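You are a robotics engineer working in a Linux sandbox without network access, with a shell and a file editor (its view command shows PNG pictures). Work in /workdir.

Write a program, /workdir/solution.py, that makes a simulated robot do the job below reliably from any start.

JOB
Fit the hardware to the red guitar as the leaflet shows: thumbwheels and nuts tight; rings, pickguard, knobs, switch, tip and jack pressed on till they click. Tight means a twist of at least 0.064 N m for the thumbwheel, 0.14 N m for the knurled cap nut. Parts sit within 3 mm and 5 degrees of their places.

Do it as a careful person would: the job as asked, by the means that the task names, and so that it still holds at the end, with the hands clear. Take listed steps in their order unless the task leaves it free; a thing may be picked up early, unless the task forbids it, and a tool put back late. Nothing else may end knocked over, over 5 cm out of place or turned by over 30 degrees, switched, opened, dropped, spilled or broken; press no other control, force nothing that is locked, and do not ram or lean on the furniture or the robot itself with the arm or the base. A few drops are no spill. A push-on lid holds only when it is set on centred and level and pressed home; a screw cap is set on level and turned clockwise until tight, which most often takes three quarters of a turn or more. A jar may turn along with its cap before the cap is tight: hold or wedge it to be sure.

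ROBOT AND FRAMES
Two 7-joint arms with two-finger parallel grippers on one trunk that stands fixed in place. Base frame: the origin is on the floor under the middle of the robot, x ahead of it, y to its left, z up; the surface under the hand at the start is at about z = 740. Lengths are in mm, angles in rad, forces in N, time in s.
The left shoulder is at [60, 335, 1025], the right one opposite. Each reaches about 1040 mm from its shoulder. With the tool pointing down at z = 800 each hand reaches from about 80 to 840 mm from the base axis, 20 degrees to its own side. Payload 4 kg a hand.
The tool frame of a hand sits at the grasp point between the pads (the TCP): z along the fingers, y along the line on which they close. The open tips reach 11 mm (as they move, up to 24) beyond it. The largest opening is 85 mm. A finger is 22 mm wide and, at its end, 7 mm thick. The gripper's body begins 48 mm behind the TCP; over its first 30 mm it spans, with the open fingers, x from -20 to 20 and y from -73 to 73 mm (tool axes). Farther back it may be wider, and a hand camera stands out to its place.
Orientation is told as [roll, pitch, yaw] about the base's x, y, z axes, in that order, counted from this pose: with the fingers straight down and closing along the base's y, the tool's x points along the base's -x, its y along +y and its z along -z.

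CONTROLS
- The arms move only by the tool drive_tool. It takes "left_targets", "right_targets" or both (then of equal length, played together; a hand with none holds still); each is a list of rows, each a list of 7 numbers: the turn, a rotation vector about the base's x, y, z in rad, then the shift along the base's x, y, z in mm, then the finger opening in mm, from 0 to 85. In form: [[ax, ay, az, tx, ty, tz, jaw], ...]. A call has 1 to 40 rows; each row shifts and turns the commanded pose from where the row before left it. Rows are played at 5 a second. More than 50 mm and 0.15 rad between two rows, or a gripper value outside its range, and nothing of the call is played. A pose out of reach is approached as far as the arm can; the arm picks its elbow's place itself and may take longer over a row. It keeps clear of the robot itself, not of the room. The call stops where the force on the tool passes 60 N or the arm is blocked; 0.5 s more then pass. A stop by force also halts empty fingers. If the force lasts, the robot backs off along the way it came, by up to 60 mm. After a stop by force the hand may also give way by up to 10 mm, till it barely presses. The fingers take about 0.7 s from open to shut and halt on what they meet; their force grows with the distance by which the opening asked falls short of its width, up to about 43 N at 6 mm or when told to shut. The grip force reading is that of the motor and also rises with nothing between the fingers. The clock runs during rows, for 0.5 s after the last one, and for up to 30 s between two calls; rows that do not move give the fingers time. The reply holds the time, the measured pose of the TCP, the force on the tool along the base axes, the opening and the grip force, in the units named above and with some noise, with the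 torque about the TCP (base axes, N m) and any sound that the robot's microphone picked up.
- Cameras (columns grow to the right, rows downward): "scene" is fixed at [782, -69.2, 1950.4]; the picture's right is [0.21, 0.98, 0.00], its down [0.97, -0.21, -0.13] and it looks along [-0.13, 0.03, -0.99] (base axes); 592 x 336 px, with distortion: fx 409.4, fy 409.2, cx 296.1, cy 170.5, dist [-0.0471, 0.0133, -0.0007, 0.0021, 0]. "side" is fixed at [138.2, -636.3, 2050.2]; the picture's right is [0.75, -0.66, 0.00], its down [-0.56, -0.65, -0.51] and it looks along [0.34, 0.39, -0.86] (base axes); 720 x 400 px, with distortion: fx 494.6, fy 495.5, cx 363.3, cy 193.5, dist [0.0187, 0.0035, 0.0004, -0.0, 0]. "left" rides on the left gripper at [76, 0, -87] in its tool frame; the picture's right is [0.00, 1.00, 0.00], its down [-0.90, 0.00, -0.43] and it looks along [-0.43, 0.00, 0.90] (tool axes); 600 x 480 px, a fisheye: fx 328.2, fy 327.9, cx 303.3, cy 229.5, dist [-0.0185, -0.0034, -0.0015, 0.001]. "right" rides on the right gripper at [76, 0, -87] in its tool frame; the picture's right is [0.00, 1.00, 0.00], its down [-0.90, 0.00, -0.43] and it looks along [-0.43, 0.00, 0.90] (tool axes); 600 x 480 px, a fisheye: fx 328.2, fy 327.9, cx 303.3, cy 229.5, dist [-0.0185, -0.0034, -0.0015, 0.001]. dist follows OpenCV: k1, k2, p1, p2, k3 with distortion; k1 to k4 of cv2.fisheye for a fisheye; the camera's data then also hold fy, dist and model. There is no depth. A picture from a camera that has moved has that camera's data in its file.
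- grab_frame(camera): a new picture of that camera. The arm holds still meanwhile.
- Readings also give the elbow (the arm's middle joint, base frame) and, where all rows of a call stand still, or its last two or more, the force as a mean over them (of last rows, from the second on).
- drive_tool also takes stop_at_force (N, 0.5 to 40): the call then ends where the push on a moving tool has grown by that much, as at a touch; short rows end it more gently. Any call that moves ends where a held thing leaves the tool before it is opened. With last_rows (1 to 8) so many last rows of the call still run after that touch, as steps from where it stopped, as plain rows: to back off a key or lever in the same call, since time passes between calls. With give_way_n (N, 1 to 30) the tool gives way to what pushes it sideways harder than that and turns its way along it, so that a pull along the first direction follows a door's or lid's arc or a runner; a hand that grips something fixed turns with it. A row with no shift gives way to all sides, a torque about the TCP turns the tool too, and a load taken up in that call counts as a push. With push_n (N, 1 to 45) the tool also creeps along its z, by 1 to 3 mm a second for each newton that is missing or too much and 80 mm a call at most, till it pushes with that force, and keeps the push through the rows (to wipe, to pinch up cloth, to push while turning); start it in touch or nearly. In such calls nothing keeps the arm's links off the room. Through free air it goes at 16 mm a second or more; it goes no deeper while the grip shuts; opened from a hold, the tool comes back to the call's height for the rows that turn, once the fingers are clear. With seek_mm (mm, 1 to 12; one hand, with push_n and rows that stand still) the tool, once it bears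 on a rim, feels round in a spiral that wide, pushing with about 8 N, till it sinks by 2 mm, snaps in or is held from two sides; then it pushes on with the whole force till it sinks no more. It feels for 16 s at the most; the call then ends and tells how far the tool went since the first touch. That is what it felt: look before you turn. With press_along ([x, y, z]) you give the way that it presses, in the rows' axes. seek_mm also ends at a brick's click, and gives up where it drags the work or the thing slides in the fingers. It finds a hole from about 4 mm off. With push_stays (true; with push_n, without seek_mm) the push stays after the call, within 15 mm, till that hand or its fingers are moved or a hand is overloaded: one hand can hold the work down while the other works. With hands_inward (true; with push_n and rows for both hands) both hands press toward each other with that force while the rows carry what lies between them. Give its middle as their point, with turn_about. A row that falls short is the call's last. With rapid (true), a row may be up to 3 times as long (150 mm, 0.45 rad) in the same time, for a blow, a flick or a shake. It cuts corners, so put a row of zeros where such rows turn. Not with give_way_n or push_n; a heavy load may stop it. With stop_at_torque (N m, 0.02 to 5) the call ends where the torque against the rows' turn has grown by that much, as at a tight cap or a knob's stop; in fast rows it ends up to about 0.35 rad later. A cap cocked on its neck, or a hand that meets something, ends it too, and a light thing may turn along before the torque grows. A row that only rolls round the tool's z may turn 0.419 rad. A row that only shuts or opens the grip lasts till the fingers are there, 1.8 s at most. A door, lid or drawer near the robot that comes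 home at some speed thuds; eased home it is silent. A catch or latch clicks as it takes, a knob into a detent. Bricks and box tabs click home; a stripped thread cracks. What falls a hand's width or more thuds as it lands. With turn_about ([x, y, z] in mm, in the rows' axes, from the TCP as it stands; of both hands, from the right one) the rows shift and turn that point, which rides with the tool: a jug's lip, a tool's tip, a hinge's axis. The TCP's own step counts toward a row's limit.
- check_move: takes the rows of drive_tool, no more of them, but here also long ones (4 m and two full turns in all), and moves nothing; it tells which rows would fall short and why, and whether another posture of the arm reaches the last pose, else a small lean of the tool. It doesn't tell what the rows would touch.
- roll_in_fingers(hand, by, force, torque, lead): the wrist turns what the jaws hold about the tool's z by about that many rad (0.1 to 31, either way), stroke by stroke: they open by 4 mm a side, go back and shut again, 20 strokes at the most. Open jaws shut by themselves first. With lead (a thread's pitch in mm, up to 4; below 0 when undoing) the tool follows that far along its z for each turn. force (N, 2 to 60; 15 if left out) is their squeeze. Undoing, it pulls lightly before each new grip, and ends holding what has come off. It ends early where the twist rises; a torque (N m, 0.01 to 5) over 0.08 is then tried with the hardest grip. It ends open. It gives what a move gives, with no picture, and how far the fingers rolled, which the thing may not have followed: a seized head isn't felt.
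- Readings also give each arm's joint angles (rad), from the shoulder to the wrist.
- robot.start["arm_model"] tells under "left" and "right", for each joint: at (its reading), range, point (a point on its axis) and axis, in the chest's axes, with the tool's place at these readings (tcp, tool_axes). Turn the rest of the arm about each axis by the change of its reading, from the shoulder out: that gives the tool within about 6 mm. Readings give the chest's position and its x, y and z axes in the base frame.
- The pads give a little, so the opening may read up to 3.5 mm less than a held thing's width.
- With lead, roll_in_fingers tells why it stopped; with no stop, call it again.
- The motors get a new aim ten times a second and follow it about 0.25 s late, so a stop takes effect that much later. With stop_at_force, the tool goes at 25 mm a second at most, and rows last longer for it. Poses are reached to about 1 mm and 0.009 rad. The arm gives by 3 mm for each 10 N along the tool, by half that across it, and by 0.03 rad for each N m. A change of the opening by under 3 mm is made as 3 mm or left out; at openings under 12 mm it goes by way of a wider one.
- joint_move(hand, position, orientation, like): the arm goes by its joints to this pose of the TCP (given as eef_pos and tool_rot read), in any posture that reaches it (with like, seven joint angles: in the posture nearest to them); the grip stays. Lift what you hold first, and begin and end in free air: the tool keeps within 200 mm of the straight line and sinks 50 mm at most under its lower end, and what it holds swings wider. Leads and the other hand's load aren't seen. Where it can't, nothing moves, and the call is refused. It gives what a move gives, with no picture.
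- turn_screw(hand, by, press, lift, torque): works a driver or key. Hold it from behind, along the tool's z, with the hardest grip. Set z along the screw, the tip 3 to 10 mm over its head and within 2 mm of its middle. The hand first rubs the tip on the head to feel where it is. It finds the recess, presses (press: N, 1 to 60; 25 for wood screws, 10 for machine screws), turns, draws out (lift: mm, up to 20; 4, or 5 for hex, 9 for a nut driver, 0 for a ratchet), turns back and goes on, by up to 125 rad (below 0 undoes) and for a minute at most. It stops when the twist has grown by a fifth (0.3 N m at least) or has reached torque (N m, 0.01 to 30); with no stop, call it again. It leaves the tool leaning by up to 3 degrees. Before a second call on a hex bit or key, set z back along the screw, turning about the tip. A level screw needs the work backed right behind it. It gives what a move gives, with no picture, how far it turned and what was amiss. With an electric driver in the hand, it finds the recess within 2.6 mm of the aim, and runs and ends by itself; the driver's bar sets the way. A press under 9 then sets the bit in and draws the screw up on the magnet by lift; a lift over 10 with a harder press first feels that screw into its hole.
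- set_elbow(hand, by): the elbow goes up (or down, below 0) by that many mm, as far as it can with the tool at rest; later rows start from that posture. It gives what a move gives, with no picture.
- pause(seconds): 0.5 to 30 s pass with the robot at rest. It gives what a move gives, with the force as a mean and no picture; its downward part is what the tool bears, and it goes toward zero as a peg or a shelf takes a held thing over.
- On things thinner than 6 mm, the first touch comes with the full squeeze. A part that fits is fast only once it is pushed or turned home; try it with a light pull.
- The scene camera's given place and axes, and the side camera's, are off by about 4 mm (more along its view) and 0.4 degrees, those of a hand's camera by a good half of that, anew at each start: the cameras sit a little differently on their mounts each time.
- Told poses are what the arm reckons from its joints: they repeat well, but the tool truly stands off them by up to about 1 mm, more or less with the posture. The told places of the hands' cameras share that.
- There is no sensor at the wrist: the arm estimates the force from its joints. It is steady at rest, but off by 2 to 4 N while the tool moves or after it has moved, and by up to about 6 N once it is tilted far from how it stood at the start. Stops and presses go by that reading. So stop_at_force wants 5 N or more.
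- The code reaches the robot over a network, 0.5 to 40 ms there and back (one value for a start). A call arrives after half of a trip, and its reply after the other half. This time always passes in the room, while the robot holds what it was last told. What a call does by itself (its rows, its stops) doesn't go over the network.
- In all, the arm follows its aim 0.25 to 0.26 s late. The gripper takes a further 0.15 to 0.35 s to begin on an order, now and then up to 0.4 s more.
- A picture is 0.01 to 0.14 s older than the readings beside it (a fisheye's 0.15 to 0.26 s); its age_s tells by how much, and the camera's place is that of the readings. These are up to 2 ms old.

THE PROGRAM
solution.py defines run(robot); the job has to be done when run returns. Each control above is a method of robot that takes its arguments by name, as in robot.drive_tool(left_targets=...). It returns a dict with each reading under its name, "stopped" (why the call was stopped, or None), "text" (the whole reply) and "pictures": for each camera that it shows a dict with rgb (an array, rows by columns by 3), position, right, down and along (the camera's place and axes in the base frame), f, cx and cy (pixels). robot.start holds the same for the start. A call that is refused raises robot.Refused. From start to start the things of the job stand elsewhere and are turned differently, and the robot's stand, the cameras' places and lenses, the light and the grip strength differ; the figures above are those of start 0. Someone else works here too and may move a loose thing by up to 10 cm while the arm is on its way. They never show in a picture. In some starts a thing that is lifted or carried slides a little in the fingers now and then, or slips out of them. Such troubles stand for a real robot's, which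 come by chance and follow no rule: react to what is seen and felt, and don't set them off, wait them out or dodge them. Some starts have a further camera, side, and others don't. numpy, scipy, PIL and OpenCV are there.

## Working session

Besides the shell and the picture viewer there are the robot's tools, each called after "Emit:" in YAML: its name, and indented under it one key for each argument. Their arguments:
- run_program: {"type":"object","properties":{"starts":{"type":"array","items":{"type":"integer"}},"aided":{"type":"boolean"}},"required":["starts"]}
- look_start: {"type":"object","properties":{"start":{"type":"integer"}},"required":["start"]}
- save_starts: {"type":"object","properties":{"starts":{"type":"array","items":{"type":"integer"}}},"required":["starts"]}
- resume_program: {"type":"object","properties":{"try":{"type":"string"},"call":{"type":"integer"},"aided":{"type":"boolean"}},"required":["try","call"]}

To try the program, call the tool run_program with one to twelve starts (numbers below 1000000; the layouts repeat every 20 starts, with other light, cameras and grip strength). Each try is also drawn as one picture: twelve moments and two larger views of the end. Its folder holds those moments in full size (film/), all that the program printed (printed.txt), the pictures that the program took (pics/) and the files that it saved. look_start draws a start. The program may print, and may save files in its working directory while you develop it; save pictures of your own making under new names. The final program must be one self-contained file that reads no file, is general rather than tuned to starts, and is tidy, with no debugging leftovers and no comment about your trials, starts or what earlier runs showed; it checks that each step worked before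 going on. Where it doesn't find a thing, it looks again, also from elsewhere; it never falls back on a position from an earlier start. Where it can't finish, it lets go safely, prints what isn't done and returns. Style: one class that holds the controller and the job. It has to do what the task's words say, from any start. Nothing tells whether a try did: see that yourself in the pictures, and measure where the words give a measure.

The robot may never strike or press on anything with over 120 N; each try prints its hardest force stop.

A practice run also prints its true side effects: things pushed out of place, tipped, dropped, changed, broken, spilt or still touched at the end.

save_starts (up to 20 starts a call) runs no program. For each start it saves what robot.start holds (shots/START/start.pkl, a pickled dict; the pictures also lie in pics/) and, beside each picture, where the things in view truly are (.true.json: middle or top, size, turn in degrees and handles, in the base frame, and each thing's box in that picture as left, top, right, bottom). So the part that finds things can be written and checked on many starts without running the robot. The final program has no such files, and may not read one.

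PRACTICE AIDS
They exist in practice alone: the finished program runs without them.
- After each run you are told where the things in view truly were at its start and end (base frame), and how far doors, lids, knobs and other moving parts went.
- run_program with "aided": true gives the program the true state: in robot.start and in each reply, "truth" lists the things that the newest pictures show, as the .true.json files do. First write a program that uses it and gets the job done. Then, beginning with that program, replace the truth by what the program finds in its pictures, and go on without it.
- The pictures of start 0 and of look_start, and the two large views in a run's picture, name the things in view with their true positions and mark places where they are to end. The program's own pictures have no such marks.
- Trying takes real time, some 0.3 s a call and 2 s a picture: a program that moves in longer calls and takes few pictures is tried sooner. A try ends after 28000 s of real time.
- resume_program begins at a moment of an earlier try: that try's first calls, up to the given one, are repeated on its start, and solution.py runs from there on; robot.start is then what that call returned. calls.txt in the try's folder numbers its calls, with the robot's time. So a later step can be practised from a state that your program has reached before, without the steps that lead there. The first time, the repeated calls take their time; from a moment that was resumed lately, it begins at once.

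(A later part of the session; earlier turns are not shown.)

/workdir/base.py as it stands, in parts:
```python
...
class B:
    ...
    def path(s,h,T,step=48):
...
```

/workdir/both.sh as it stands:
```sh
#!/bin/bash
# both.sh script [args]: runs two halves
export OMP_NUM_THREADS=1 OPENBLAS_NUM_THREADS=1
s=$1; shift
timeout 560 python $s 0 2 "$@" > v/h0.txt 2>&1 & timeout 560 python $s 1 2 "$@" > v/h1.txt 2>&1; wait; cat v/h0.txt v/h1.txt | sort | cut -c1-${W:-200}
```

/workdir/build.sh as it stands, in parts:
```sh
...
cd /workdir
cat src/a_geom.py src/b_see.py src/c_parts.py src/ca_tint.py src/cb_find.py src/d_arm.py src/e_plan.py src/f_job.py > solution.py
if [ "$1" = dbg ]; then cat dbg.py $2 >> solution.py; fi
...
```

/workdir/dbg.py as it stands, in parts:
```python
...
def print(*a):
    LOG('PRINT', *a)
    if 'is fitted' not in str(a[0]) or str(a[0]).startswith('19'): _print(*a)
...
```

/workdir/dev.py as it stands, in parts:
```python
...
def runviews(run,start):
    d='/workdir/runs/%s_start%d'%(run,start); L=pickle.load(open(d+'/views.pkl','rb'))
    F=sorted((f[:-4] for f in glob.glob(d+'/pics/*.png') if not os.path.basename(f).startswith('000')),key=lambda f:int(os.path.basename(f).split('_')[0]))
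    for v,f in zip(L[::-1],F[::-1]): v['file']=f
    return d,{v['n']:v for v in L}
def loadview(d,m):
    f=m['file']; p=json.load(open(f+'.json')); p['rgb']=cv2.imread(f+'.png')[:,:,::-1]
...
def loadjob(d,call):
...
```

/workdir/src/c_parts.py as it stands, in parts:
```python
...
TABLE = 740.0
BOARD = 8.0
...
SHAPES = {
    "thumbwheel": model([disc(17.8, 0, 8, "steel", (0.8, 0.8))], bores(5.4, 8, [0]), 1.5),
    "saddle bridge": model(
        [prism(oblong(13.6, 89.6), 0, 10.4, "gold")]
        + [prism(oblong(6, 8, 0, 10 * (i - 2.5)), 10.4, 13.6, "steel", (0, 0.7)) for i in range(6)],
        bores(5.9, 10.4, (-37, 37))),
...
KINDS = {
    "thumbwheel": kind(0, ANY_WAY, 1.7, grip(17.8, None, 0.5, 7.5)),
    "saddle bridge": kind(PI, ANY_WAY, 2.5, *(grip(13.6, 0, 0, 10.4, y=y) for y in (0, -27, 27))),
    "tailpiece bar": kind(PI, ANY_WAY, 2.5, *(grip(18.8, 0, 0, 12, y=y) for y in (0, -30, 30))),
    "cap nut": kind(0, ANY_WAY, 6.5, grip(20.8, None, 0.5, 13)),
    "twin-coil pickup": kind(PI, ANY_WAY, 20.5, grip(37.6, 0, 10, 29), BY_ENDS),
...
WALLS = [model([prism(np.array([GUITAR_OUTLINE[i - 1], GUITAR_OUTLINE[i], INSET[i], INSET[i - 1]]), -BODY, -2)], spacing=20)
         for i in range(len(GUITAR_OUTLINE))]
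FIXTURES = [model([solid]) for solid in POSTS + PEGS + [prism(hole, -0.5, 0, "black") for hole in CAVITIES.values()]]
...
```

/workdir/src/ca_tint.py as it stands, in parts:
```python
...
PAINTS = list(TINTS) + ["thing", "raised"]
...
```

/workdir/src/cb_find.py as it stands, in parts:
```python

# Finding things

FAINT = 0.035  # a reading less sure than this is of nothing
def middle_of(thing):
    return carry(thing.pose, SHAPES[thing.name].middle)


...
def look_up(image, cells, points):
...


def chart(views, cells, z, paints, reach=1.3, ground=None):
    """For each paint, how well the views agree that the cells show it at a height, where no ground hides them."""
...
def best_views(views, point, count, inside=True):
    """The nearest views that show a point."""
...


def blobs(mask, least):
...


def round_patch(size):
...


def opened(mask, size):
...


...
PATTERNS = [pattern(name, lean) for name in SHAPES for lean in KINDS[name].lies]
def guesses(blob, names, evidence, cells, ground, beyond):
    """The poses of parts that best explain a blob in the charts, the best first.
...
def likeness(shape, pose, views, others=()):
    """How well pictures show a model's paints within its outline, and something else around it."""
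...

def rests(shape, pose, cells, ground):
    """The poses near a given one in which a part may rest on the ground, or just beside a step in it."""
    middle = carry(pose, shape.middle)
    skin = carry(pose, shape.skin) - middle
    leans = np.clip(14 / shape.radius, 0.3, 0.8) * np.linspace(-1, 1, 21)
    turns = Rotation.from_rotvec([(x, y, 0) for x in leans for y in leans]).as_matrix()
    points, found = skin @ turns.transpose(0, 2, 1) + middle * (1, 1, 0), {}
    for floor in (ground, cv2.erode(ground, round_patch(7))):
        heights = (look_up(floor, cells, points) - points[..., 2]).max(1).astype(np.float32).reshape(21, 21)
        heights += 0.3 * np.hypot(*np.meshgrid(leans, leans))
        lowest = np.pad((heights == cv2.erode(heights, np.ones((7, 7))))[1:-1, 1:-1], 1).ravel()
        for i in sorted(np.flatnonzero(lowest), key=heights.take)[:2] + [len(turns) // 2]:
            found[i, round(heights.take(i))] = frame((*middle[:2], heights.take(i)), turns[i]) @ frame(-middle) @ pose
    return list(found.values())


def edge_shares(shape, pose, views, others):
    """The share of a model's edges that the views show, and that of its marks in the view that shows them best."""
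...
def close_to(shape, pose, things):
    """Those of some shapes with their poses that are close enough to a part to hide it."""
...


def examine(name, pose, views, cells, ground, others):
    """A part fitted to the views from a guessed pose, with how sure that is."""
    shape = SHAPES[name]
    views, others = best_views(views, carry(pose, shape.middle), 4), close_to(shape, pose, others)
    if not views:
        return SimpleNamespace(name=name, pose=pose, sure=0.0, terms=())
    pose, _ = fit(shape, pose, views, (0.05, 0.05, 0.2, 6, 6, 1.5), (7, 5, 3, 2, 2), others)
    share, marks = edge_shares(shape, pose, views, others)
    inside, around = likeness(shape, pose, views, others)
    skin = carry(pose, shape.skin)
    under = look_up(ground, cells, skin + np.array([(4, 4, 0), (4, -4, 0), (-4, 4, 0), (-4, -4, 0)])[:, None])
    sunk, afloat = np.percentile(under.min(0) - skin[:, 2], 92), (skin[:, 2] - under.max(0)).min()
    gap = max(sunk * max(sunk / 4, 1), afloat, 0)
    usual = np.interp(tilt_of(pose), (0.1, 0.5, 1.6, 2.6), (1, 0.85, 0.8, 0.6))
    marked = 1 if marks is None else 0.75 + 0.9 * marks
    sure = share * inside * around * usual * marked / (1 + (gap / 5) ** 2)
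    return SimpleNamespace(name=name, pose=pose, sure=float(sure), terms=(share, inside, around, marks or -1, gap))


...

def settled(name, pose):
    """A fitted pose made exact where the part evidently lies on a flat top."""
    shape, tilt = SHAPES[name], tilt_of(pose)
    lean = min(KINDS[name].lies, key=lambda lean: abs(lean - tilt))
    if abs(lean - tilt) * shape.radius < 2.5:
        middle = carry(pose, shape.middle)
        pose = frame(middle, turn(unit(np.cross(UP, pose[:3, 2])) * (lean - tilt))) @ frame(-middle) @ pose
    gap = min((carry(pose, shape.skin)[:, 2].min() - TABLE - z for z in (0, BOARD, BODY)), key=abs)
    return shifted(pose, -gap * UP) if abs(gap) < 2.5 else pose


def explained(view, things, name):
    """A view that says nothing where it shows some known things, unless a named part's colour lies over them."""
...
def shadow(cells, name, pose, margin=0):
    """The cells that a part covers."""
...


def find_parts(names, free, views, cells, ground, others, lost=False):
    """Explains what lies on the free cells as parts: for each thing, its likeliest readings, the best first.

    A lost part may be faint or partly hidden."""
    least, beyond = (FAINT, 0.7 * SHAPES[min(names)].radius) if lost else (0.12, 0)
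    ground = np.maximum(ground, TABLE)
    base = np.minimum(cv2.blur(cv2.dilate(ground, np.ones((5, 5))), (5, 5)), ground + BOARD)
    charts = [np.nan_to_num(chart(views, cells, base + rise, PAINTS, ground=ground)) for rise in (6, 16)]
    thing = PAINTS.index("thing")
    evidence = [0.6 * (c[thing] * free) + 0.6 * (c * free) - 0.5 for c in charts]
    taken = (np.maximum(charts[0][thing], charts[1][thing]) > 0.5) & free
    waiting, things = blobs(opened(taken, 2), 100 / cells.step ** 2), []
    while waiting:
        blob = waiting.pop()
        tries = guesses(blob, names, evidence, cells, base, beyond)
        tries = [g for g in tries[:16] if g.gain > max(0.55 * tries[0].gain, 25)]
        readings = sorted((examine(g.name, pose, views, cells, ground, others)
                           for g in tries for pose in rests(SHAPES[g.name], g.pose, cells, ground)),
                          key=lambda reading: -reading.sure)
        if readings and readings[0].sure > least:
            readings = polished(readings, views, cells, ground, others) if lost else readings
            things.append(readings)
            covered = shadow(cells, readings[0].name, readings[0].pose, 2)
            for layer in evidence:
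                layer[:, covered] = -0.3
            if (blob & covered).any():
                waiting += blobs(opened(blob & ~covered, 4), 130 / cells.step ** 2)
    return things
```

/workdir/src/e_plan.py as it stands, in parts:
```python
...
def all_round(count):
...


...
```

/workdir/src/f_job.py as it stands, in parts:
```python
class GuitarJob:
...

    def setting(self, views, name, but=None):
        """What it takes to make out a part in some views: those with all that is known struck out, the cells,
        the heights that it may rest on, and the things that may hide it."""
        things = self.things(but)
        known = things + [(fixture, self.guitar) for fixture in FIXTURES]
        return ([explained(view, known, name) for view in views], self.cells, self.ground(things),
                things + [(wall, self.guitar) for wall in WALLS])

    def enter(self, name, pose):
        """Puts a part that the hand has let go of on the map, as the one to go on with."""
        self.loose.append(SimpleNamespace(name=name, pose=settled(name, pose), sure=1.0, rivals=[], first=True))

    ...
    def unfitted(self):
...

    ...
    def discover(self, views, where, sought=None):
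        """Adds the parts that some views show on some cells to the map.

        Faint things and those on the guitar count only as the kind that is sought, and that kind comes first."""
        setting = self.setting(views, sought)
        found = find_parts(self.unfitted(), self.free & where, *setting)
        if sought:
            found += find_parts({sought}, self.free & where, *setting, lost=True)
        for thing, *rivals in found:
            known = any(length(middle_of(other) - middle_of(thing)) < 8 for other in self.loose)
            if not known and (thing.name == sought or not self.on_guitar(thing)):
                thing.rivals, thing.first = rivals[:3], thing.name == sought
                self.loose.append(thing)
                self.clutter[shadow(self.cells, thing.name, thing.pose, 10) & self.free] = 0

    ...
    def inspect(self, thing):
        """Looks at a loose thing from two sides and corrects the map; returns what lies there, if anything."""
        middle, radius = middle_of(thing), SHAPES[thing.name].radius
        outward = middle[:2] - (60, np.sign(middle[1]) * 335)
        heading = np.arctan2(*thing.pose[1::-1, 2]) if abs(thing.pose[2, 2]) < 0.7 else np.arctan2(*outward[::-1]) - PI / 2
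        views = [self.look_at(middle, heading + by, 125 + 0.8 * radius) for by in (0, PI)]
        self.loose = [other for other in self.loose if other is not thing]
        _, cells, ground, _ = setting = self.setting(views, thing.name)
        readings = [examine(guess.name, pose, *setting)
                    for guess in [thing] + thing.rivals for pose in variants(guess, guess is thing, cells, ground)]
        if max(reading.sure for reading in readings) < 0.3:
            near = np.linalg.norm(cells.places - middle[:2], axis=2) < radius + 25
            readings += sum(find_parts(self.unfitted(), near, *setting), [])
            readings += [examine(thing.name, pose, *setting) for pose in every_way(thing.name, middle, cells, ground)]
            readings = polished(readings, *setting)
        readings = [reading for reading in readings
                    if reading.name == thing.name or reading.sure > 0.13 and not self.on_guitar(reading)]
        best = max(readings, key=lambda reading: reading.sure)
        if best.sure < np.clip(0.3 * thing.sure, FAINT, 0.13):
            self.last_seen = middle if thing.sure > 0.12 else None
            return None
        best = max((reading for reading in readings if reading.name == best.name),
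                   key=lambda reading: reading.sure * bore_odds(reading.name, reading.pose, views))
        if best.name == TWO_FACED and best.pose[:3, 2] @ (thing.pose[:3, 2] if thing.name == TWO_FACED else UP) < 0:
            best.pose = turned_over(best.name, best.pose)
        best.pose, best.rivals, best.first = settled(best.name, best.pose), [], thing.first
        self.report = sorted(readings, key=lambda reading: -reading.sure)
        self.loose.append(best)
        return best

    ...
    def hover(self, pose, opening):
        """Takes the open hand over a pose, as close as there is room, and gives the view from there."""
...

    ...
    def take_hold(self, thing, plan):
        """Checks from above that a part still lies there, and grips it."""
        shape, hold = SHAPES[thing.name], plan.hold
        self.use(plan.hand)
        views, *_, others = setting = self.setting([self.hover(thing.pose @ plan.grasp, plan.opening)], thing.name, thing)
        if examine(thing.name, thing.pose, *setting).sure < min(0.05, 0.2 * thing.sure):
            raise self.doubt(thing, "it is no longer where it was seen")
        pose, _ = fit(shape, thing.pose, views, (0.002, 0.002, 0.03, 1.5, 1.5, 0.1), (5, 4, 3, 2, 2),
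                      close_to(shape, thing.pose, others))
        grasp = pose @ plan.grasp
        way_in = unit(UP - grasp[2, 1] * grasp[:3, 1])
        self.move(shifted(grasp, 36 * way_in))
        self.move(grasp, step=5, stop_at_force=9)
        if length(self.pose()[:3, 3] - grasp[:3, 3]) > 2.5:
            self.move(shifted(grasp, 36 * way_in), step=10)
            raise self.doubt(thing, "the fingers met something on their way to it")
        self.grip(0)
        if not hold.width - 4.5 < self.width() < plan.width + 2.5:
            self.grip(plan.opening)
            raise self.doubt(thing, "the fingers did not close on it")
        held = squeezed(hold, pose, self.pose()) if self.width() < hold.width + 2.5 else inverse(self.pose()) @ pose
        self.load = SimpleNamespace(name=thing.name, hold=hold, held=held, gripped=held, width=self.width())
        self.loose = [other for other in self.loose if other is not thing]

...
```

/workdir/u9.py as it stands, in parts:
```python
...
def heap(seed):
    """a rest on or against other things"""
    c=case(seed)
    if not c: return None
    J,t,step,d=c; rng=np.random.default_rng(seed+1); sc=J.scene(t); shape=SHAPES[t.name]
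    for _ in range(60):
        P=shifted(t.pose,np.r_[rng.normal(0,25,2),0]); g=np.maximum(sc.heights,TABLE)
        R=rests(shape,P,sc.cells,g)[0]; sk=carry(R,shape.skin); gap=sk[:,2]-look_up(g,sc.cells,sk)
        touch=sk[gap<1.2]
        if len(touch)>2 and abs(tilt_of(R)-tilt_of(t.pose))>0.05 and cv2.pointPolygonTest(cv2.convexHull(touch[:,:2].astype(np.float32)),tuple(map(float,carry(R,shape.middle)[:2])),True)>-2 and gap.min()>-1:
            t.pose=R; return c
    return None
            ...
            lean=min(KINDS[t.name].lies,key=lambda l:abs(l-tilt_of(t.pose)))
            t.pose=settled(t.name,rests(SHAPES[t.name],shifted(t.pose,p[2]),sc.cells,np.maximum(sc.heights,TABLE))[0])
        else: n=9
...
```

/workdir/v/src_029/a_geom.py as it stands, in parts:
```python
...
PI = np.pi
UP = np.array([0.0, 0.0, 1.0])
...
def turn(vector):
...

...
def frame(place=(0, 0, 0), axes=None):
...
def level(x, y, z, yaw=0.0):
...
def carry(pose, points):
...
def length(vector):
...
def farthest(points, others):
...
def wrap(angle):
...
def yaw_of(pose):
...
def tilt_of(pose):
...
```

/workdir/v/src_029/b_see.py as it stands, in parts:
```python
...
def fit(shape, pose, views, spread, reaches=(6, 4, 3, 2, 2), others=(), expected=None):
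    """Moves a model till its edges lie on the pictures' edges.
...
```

```bash
cd /workdir && python - <<'E'
s=open('src/cb_find.py').read()
def rep(a,b,n=1):
    global s
    assert s.count(a)>=1,a
    s=s.replace(a,b)
rep("# Finding things\n","""# Finding things. A site holds views with all that is known struck out, cells with the heights of the firm
# ground and of the tops of all things, and the shapes and poses of the others that may hide a part.
""")
rep('''def rests(shape, pose, cells, ground):
    """The poses near a given one in which a part may rest on the ground, or just beside a step in it."""''','''def rests(shape, pose, site):
    """The poses near a given one in which a part may rest on other things, or on the ground just beside them."""''')
rep("for floor in (ground, cv2.erode(ground, round_patch(7))):","for floor in (site.tops, cv2.erode(site.ground, round_patch(7))):")
rep("look_up(floor, cells, points)","look_up(floor, site.cells, points)")
a=s.index('def examine('); b=s.index('def settled(')
s=s[:a]+'''def examine(name, pose, site):
    """A part fitted to a site's views from a guessed pose, with how sure that is."""
    shape = SHAPES[name]
    views, others = best_views(site.views, carry(pose, shape.middle), 4), close_to(shape, pose, site.others)
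    if not views:
        return SimpleNamespace(name=name, pose=pose, sure=0.0, terms=())
    pose, _ = fit(shape, pose, views, (0.05, 0.05, 0.2, 6, 6, 1.5), (7, 5, 3, 2, 2), others)
    share, marks = edge_shares(shape, pose, views, others)
    inside, around = likeness(shape, pose, views, others)
    skin = carry(pose, shape.skin)
    nearby = skin + np.array([(4, 4, 0), (4, -4, 0), (-4, 4, 0), (-4, -4, 0)])[:, None]
    sunk = np.percentile(look_up(site.ground, site.cells, nearby).min(0) - skin[:, 2], 92)
    afloat = (skin[:, 2] - look_up(site.tops, site.cells, nearby).max(0)).min()
    gap = max(sunk * max(sunk / 4, 1), afloat, 0)
    usual = np.interp(tilt_of(pose), (0.1, 0.5, 1.6, 2.6), (1, 0.85, 0.8, 0.6))
    marked = 1 if marks is None else 0.75 + 0.9 * marks
    sure = share * inside * around * usual * marked / (1 + (gap / 5) ** 2)
    return SimpleNamespace(name=name, pose=pose, sure=float(sure), terms=(share, inside, around, marks or -1, gap))


def surest_first(readings):
    return sorted(readings, key=lambda reading: -reading.sure)


def polished(readings, site):
    """Some weak readings, the surest first, with what examining the surest of them from poses nearby brings."""
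    def is_new(reading):
        return all(farthest(carry(reading.pose, 20 * np.eye(3)), carry(pose, 20 * np.eye(3))) > 3 for pose in tried)

    readings, tried = surest_first(readings), []
    while len(tried) < 4 and readings[0].sure < 0.3 and (best := next(filter(is_new, readings), None)):
        tried.append(best.pose)
        middle, ways = middle_of(best), (*np.eye(3), *-np.eye(3))
        changes = [frame(middle + 5 * way) for way in ways] + [frame(middle, turn(0.3 * way)) for way in ways]
        readings = surest_first(readings + [examine(best.name, change @ frame(-middle) @ best.pose, site)
                                            for change in changes])
    return readings


def variants(reading, site):
    """Other poses that a part may have which was read in some pose: the other way round, or at rest near it."""
    pose, middle, turns = reading.pose, middle_of(reading), []
    if tilt_of(pose) > 0.7 or KINDS[reading.name].repeats > PI:
        turns.append(PI * UP)
    if PI in KINDS[reading.name].lies and abs(pose[2, 2]) > 0.7:
        turns.append(PI * pose[:3, 0])
    return [frame(middle, turn(by)) @ frame(-middle) @ pose for by in turns] + rests(SHAPES[reading.name], pose, site)


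def every_way(name, middle, site):
    """Poses in which a part may lie at a place, turned in all manner of ways."""
    place = (*middle[:2], look_up(site.ground, site.cells, middle[None])[0])
    return [level(*place, yaw) @ shown.rest for shown in PATTERNS if shown.name == name
            for yaw in all_round(min(len(shown.yaws), 8))]


'''+s[b:]
a=s.index('def find_parts(')
s=s[:a]+'''def find_parts(names, free, site, lost=False):
    """Explains what lies on the free cells as parts: for each thing, its likeliest readings, the surest first.

    A lost part may be faint or partly hidden."""
    least, beyond = (FAINT, 0.7 * SHAPES[min(names)].radius) if lost else (0.12, 0)
    cells, thing = site.cells, PAINTS.index("thing")
    base = np.minimum(cv2.blur(cv2.dilate(site.tops, np.ones((5, 5))), (5, 5)), site.tops + BOARD)
    charts = [np.nan_to_num(chart(site.views, cells, base + rise, PAINTS, ground=site.ground)) for rise in (6, 16)]
    evidence = [0.6 * (c[thing] * free) + 0.6 * (c * free) - 0.5 for c in charts]
    taken = (np.maximum(charts[0][thing], charts[1][thing]) > 0.5) & free
    waiting, things = blobs(opened(taken, 2), 100 / cells.step ** 2), []
    while waiting:
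        blob = waiting.pop()
        tries = guesses(blob, names, evidence, cells, base, beyond)
        tries = [guess for guess in tries[:16] if guess.gain > max(0.55 * tries[0].gain, 25)]
        readings = surest_first(examine(guess.name, pose, site)
                                for guess in tries for pose in rests(SHAPES[guess.name], guess.pose, site))
        if readings and readings[0].sure > least:
            things.append(polished(readings, site) if lost else readings)
            covered = shadow(cells, things[-1][0].name, things[-1][0].pose, 2)
            for layer in evidence:
                layer[:, covered] = -0.3
            if (blob & covered).any():
                waiting += blobs(opened(blob & ~covered, 4), 130 / cells.step ** 2)
    return things
'''
open('src/cb_find.py','w').write(s)

s=open('src/f_job.py').read()
a=s.index('    def setting('); b=s.index('    def enter(')
s=s[:a]+'''    def site(self, views, name, but=None):
        """What it takes to make out a named part in some views."""
        things = self.things(but)
        known = things + [(fixture, self.guitar) for fixture in FIXTURES]
        return SimpleNamespace(
            views=[explained(view, known, name) for view in views], cells=self.cells,
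            ground=np.maximum(self.ground(things[:len(self.fitted)]), TABLE), tops=np.maximum(self.ground(things), TABLE),
            others=things + [(wall, self.guitar) for wall in WALLS])

'''+s[b:]
rep('''        setting = self.setting(views, sought)
        found = find_parts(self.unfitted(), self.free & where, *setting)
        if sought:
            found += find_parts({sought}, self.free & where, *setting, lost=True)
''','''        site = self.site(views, sought)
        found = find_parts(self.unfitted(), self.free & where, site)
        if sought:
            found += find_parts({sought}, self.free & where, site, lost=True)
''')
a=s.index('        _, cells, ground, _ = setting'); b=s.index('        readings = [reading for reading in readings\n')
s=s[:a]+'''        site = self.site(views, thing.name)
        readings = [examine(guess.name, guess.pose, site) for guess in [thing] + thing.rivals]
        readings += [examine(thing.name, pose, site) for pose in variants(thing, site)]
        if max(reading.sure for reading in readings) < 0.3:
            near = np.linalg.norm(self.cells.places - middle[:2], axis=2) < radius + 25
            readings += sum(find_parts(self.unfitted(), near, site), [])
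            readings += [examine(thing.name, pose, site) for pose in every_way(thing.name, middle, site)]
            readings = polished(readings, site)
'''+s[b:]
rep('''        views, *_, others = setting = self.setting([self.hover(thing.pose @ plan.grasp, plan.opening)], thing.name, thing)
        if examine(thing.name, thing.pose, *setting).sure <''','''        site = self.site([self.hover(thing.pose @ plan.grasp, plan.opening)], thing.name, thing)
        if examine(thing.name, thing.pose, site).sure <''')
rep('''fit(shape, thing.pose, views, (0.002, 0.002, 0.03, 1.5, 1.5, 0.1), (5, 4, 3, 2, 2),
                      close_to(shape, thing.pose, others))''','''fit(shape, thing.pose, site.views, (0.002, 0.002, 0.03, 1.5, 1.5, 0.1), (5, 4, 3, 2, 2),
                      close_to(shape, thing.pose, site.others))''')
open('src/f_job.py','w').write(s)
s=open('u9.py').read()
s=s.replace("rests(shape,P,sc.cells,g)","rests(shape,P,SimpleNamespace(cells=sc.cells,ground=g,tops=g))").replace("sc.cells,np.maximum(sc.heights,TABLE))[0]","SimpleNamespace(cells=sc.cells,ground=np.maximum(sc.heights,TABLE),tops=np.maximum(sc.heights,TABLE)))[0]")
open('u9.py','w').write(s)
E
./build.sh dbg
cat > u11.py <<'E'
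"""replay of the first inspection of each step; compares with the log. usage: u11.py k K run [regex]"""
from dev import *
import sys,re,time
cv2.setNumThreads(1)
k,K=int(sys.argv[1]),int(sys.argv[2]); R=[]
for d in sorted(glob.glob('/workdir/runs/%s_start*'%sys.argv[3]))[k::K]:
    L=open(d+'/dbg.txt').read().split('\n'); s=int(d.split('start')[1]); _,V=runviews(sys.argv[3],s)
    for i,l in enumerate(L):
        if '== STEP' not in l: continue
        nxt=next((m for m in L[i+1:i+4] if 'joint_move' not in m),'')
        m=re.search(r'^(\d+) \d+  inspect (.*?) \[(.*?)\] .*? -> (.*?) \[(.*?)\] y(\S+) t(\d+) s(\S+)',nxt)
        if not m or not os.path.exists(d+'/state%s.pkl'%l.split()[0]): continue
        if len(sys.argv)>4 and not re.search(sys.argv[4],'%d/%s %s'%(s,m[1],m[2])): continue
        J=loadjob(d,int(l.split()[0])); p=np.array(m[3].split(),float)
        for t in J.loose: t.first=getattr(t,'first',False)
        t=min(J.loose,key=lambda t:length(middle_of(t)-p))
        views=[loadview(d,V[n]) for n in sorted(V) if n<=int(m[1])][-2:] if 0 else [loadview(d,V[n]) for n in [n for n in sorted(V) if n<=int(m[1])][-2:]]
        it=iter(views); J.look_at=lambda *a: next(it)
        t0=time.time(); r=J.inspect(t); dt=time.time()-t0
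        e=length(middle_of(r)-np.array(m[5].split(),float)) if r else 99
        dy=abs(wrap((np.radians(float(m[6]))-yaw_of(r.pose))*(2 if KINDS[r.name].repeats==PI else 1)))/(2 if KINDS[r.name].repeats==PI else 1) if r and KINDS[r.name].repeats else 0
        R.append((e,dt,r.sure/float(m[8]) if r else 0))
        if not r or r.name!=m[4] or e>0.8 or abs(np.degrees(tilt_of(r.pose))-int(m[7]))>4 or dy>0.04 or r.sure<0.75*float(m[8]):
            print(s,m[1],m[4],m[5],'y',m[6],'t',m[7],'s',m[8],'->',r and '%s e%.1f y%.0f t%.0f s%.2f'%(r.name,e,np.degrees(yaw_of(r.pose)),np.degrees(tilt_of(r.pose)),r.sure),r and np.round(r.terms,2),flush=True)
R=np.array(R); print('z',len(R),np.median(R,0).round(2),R.max(0).round(1))
E
./both.sh u11.py 029
```

```text
z 49 [0.05 0.17 1.  ] [0.7 2.9 1.1]
z 68 [0.05 0.17 1.  ] [0.7 1.9 1.5]
```

```bash
cd /workdir && ./both.sh u11.py 023; ./both.sh u6.py | grep -v "OK  t[0-9]* |  t[0-9]* s0.[2-9][0-9]; [0-9]*s$"
```

```text
40 48 thumbwheel 580.2 -430.0 752.0 y 5 t 0 s 0.47 -> thumbwheel e0.1 y3 t0 s0.26 [0.58 0.71 0.82 0.66 0.99]
40 82 thumbwheel 558.3 -366.1 752.0 y 2 t 0 s 0.47 -> thumbwheel e0.2 y2 t0 s0.27 [0.61 0.71 0.83 0.66 1.48]
47 165 thumbwheel 537.6 -245.1 752.0 y 0 t 0 s 0.39 -> thumbwheel e0.0 y2 t0 s0.21 [0.55 0.71 0.76 0.58 1.11]
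47 46 thumbwheel 659.6 -390.5 744.0 y 0 t 0 s 0.46 -> thumbwheel e0.0 y-0 t0 s0.28 [0.51 0.66 0.93 0.86 1.  ]
49 47 thumbwheel 357.1 -313.1 752.0 y -0 t 0 s 0.43 -> thumbwheel e0.1 y0 t0 s0.27 [0.52 0.7  0.81 0.88 0.56]
51 165 thumbwheel 648.8 -316.0 752.0 y -2 t 0 s 0.42 -> thumbwheel e0.2 y0 t0 s0.22 [0.51 0.68 0.82 0.63 1.11]
51 47 thumbwheel 384.9 -269.9 752.0 y -0 t 0 s 0.36 -> thumbwheel e0.1 y0 t0 s0.20 [0.6  0.71 0.68 0.52 1.18]
52 48 thumbwheel 665.7 -374.0 752.0 y 1 t 0 s 0.44 -> thumbwheel e0.1 y0 t0 s0.26 [0.63 0.69 0.79 0.59 0.24]
52 84 thumbwheel 604.2 -401.8 752.0 y 1 t 0 s 0.39 -> thumbwheel e0.1 y0 t0 s0.23 [0.56 0.68 0.83 0.52 0.56]
53 111 thumbwheel 320.4 -241.5 752.0 y 1 t 0 s 0.53 -> thumbwheel e0.0 y0 t0 s0.32 [0.64 0.66 0.81 0.94 0.5 ]
53 47 thumbwheel 473.9 -449.6 744.0 y -1 t 0 s 0.52 -> thumbwheel e0.1 y3 t0 s0.31 [0.58 0.68 0.93 0.74 0.46]
54 109 thumbwheel 521.3 -441.4 752.0 y -0 t 0 s 0.42 -> thumbwheel e0.1 y-1 t0 s0.24 [0.57 0.71 0.81 0.54 0.99]
54 46 thumbwheel 601.0 -553.7 744.0 y 4 t 0 s 0.53 -> thumbwheel e0.0 y3 t0 s0.31 [0.53 0.7  0.92 0.86 0.47]
55 47 thumbwheel 442.4 -352.4 752.0 y 2 t 0 s 0.43 -> thumbwheel e0.1 y0 t0 s0.26 [0.59 0.71 0.79 0.63 0.06]
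55 81 thumbwheel 626.2 -498.5 744.0 y 2 t 0 s 0.50 -> thumbwheel e0.0 y2 t0 s0.30 [0.52 0.71 0.92 0.87 0.92]
56 48 thumbwheel 414.1 -210.5 752.0 y -3 t 0 s 0.39 -> thumbwheel e0.1 y0 t0 s0.23 [0.58 0.71 0.73 0.71 1.38]
56 82 thumbwheel 502.3 -323.8 752.0 y 0 t 0 s 0.46 -> thumbwheel e0.1 y-1 t0 s0.28 [0.53 0.7  0.83 0.87 0.61]
57 48 thumbwheel 490.2 -414.0 744.0 y 1 t 0 s 0.54 -> thumbwheel e0.0 y1 t0 s0.32 [0.53 0.68 0.94 0.91 0.  ]
57 81 thumbwheel 376.9 -290.9 752.0 y 2 t 0 s 0.51 -> thumbwheel e0.1 y1 t0 s0.30 [0.59 0.7  0.84 0.76 0.15]
58 168 thumbwheel 869.9 -273.6 744.0 y 2 t 0 s 0.58 -> thumbwheel e0.1 y1 t0 s0.34 [0.51 0.85 0.91 0.95 1.5 ]
58 46 thumbwheel 634.1 -276.9 752.0 y 1 t 0 s 0.46 -> thumbwheel e0.0 y1 t0 s0.29 [0.51 0.72 0.9  0.86 0.85]
59 47 thumbwheel 410.5 -397.0 744.0 y 1 t 0 s 0.46 -> thumbwheel e0.2 y-1 t0 s0.27 [0.5  0.67 0.93 0.76 0.35]
59 81 thumbwheel 448.9 -322.1 752.0 y -1 t 0 s 0.44 -> thumbwheel e0.1 y-2 t0 s0.23 [0.55 0.72 0.83 0.48 0.86]
z 107 [0.05 0.16 1.  ] [0.2 3.2 1.2]
z 72 [0.05 0.17 1.  ] [0.6 3.  1.3]
100/290 cap nut ??  [] | [ 658 -280  750] t88 s0.18; 3s
100/442 twin-coil OK  t0 |  t0 s0.48; [675  -9 803] t1 s0.13; 2s
101/66 thumbwhee OK  t0 |  t0 s0.49; [ 434 -213  787] t0 s0.06; [ 446 -204  788] t0 s0.06; 2s
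102/237 cap nut ??  [] | [ 666 -122  790] t1 s0.30; [597  85 794] t64 s0.15; 2s
102/291 cap nut OK  t0 |  t0 s0.21; [524  73 795] t17 s0.06; 5s
102/386 slim pick OK  t90 |  t91 s0.25; [613 181 802] t17 s0.13; 3s
103/441 twin-coil OK  t0 |  t0 s0.34; [620 208 786] t3 s0.08; [635 161 813] t88 s0.06; 8s
104/1041 switch ??  [] | [ 476 -220  758] t66 s0.30; 1s
104/150 saddle br OK  t0 |  t0 s0.51; [613  76 784] t90 s0.05; 2s
104/63 thumbwhee OK  t0 |  t1 s0.65; [603  52 788] t17 s0.08; 1s
104/965 jack ??  [] | [ 654 -231  752] t66 s0.22; [589 -58 812] t15 s0.13; 7s
105/380 slim pick OK  t0 |  t1 s0.48; [549 187 792] t92 s0.09; [579 143 800] t68 s0.05; 5s
107/668 control p OK  t0 |  t1 s0.15; [613 145 813] t2 s0.07; 8s
112/206 cap nut ??  [] | [ 551 -225  790] t1 s0.28; [519 -44 791] t55 s0.15; 3s
112/224 cap nut ??  [] | [ 552 -225  790] t1 s0.32; [510 -91 793] t90 s0.10; 3s
112/292 cap nut OK  t86 |  t89 s0.14; 4s
113/451 cap nut OK  t0 |  t1 s0.25; [366 -29 794] t90 s0.10; 4s
119/132 saddle br OK  t17 |  t161 s0.13; 4s
119/230 cap nut ??  [] | [ 497 -161  753] t1 s0.33; 1s
119/417 twin-coil BAD [([344.0, 494.0, 19.0], 90)] |  1s
23 of 23
23 of 24
```

```bash
cd /workdir && ls && cat build.sh && wc -l src/*.py dbg.py
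```

```text
base.py
both.sh
build.sh
cal1.py
cal2.py
cal3.py
cal4.py
cal5.py
cal6.py
cam.py
corr13.pkl
dbg.py
dev.py
ims.py
lg.sh
mont.py
o1.py
o10.py
o11.py
o12.py
o2.py
o3.py
o4.py
o5.py
o6.py
o7.py
o8.py
o9.py
p1.py
pics
prep.py
q1.py
q2.py
r1.py
r10.py
r11.py
r2.py
r3.py
r4.py
r5.py
r6.py
r7.py
r8.py
r9.py
runs
s1.py
shots
solution.py
src
start0
t1.py
t2.py
t3.py
u1.py
u10.py
u11.py
u2.py
u3.py
u4.py
u5.py
u6.py
u7.py
u8.py
u9.py
v
x1.py
x2.py
x3.py
#!/bin/bash
# ./build.sh      -> final solution.py ; ./build.sh dbg [extra.py] -> with debug wrapper
cd /workdir
cat src/a_geom.py src/b_see.py src/c_parts.py src/ca_tint.py src/cb_find.py src/d_arm.py src/e_plan.py src/f_job.py > solution.py
if [ "$1" = dbg ]; then cat dbg.py $2 >> solution.py; fi
python -m pyflakes solution.py 2>/dev/null; python -c "import ast;ast.parse(open('solution.py').read())"
   215 src/a_geom.py
   140 src/b_see.py
   239 src/c_parts.py
    66 src/ca_tint.py
   388 src/cb_find.py
    58 src/d_arm.py
   340 src/e_plan.py
   614 src/f_job.py
    96 dbg.py
  2156 total
```

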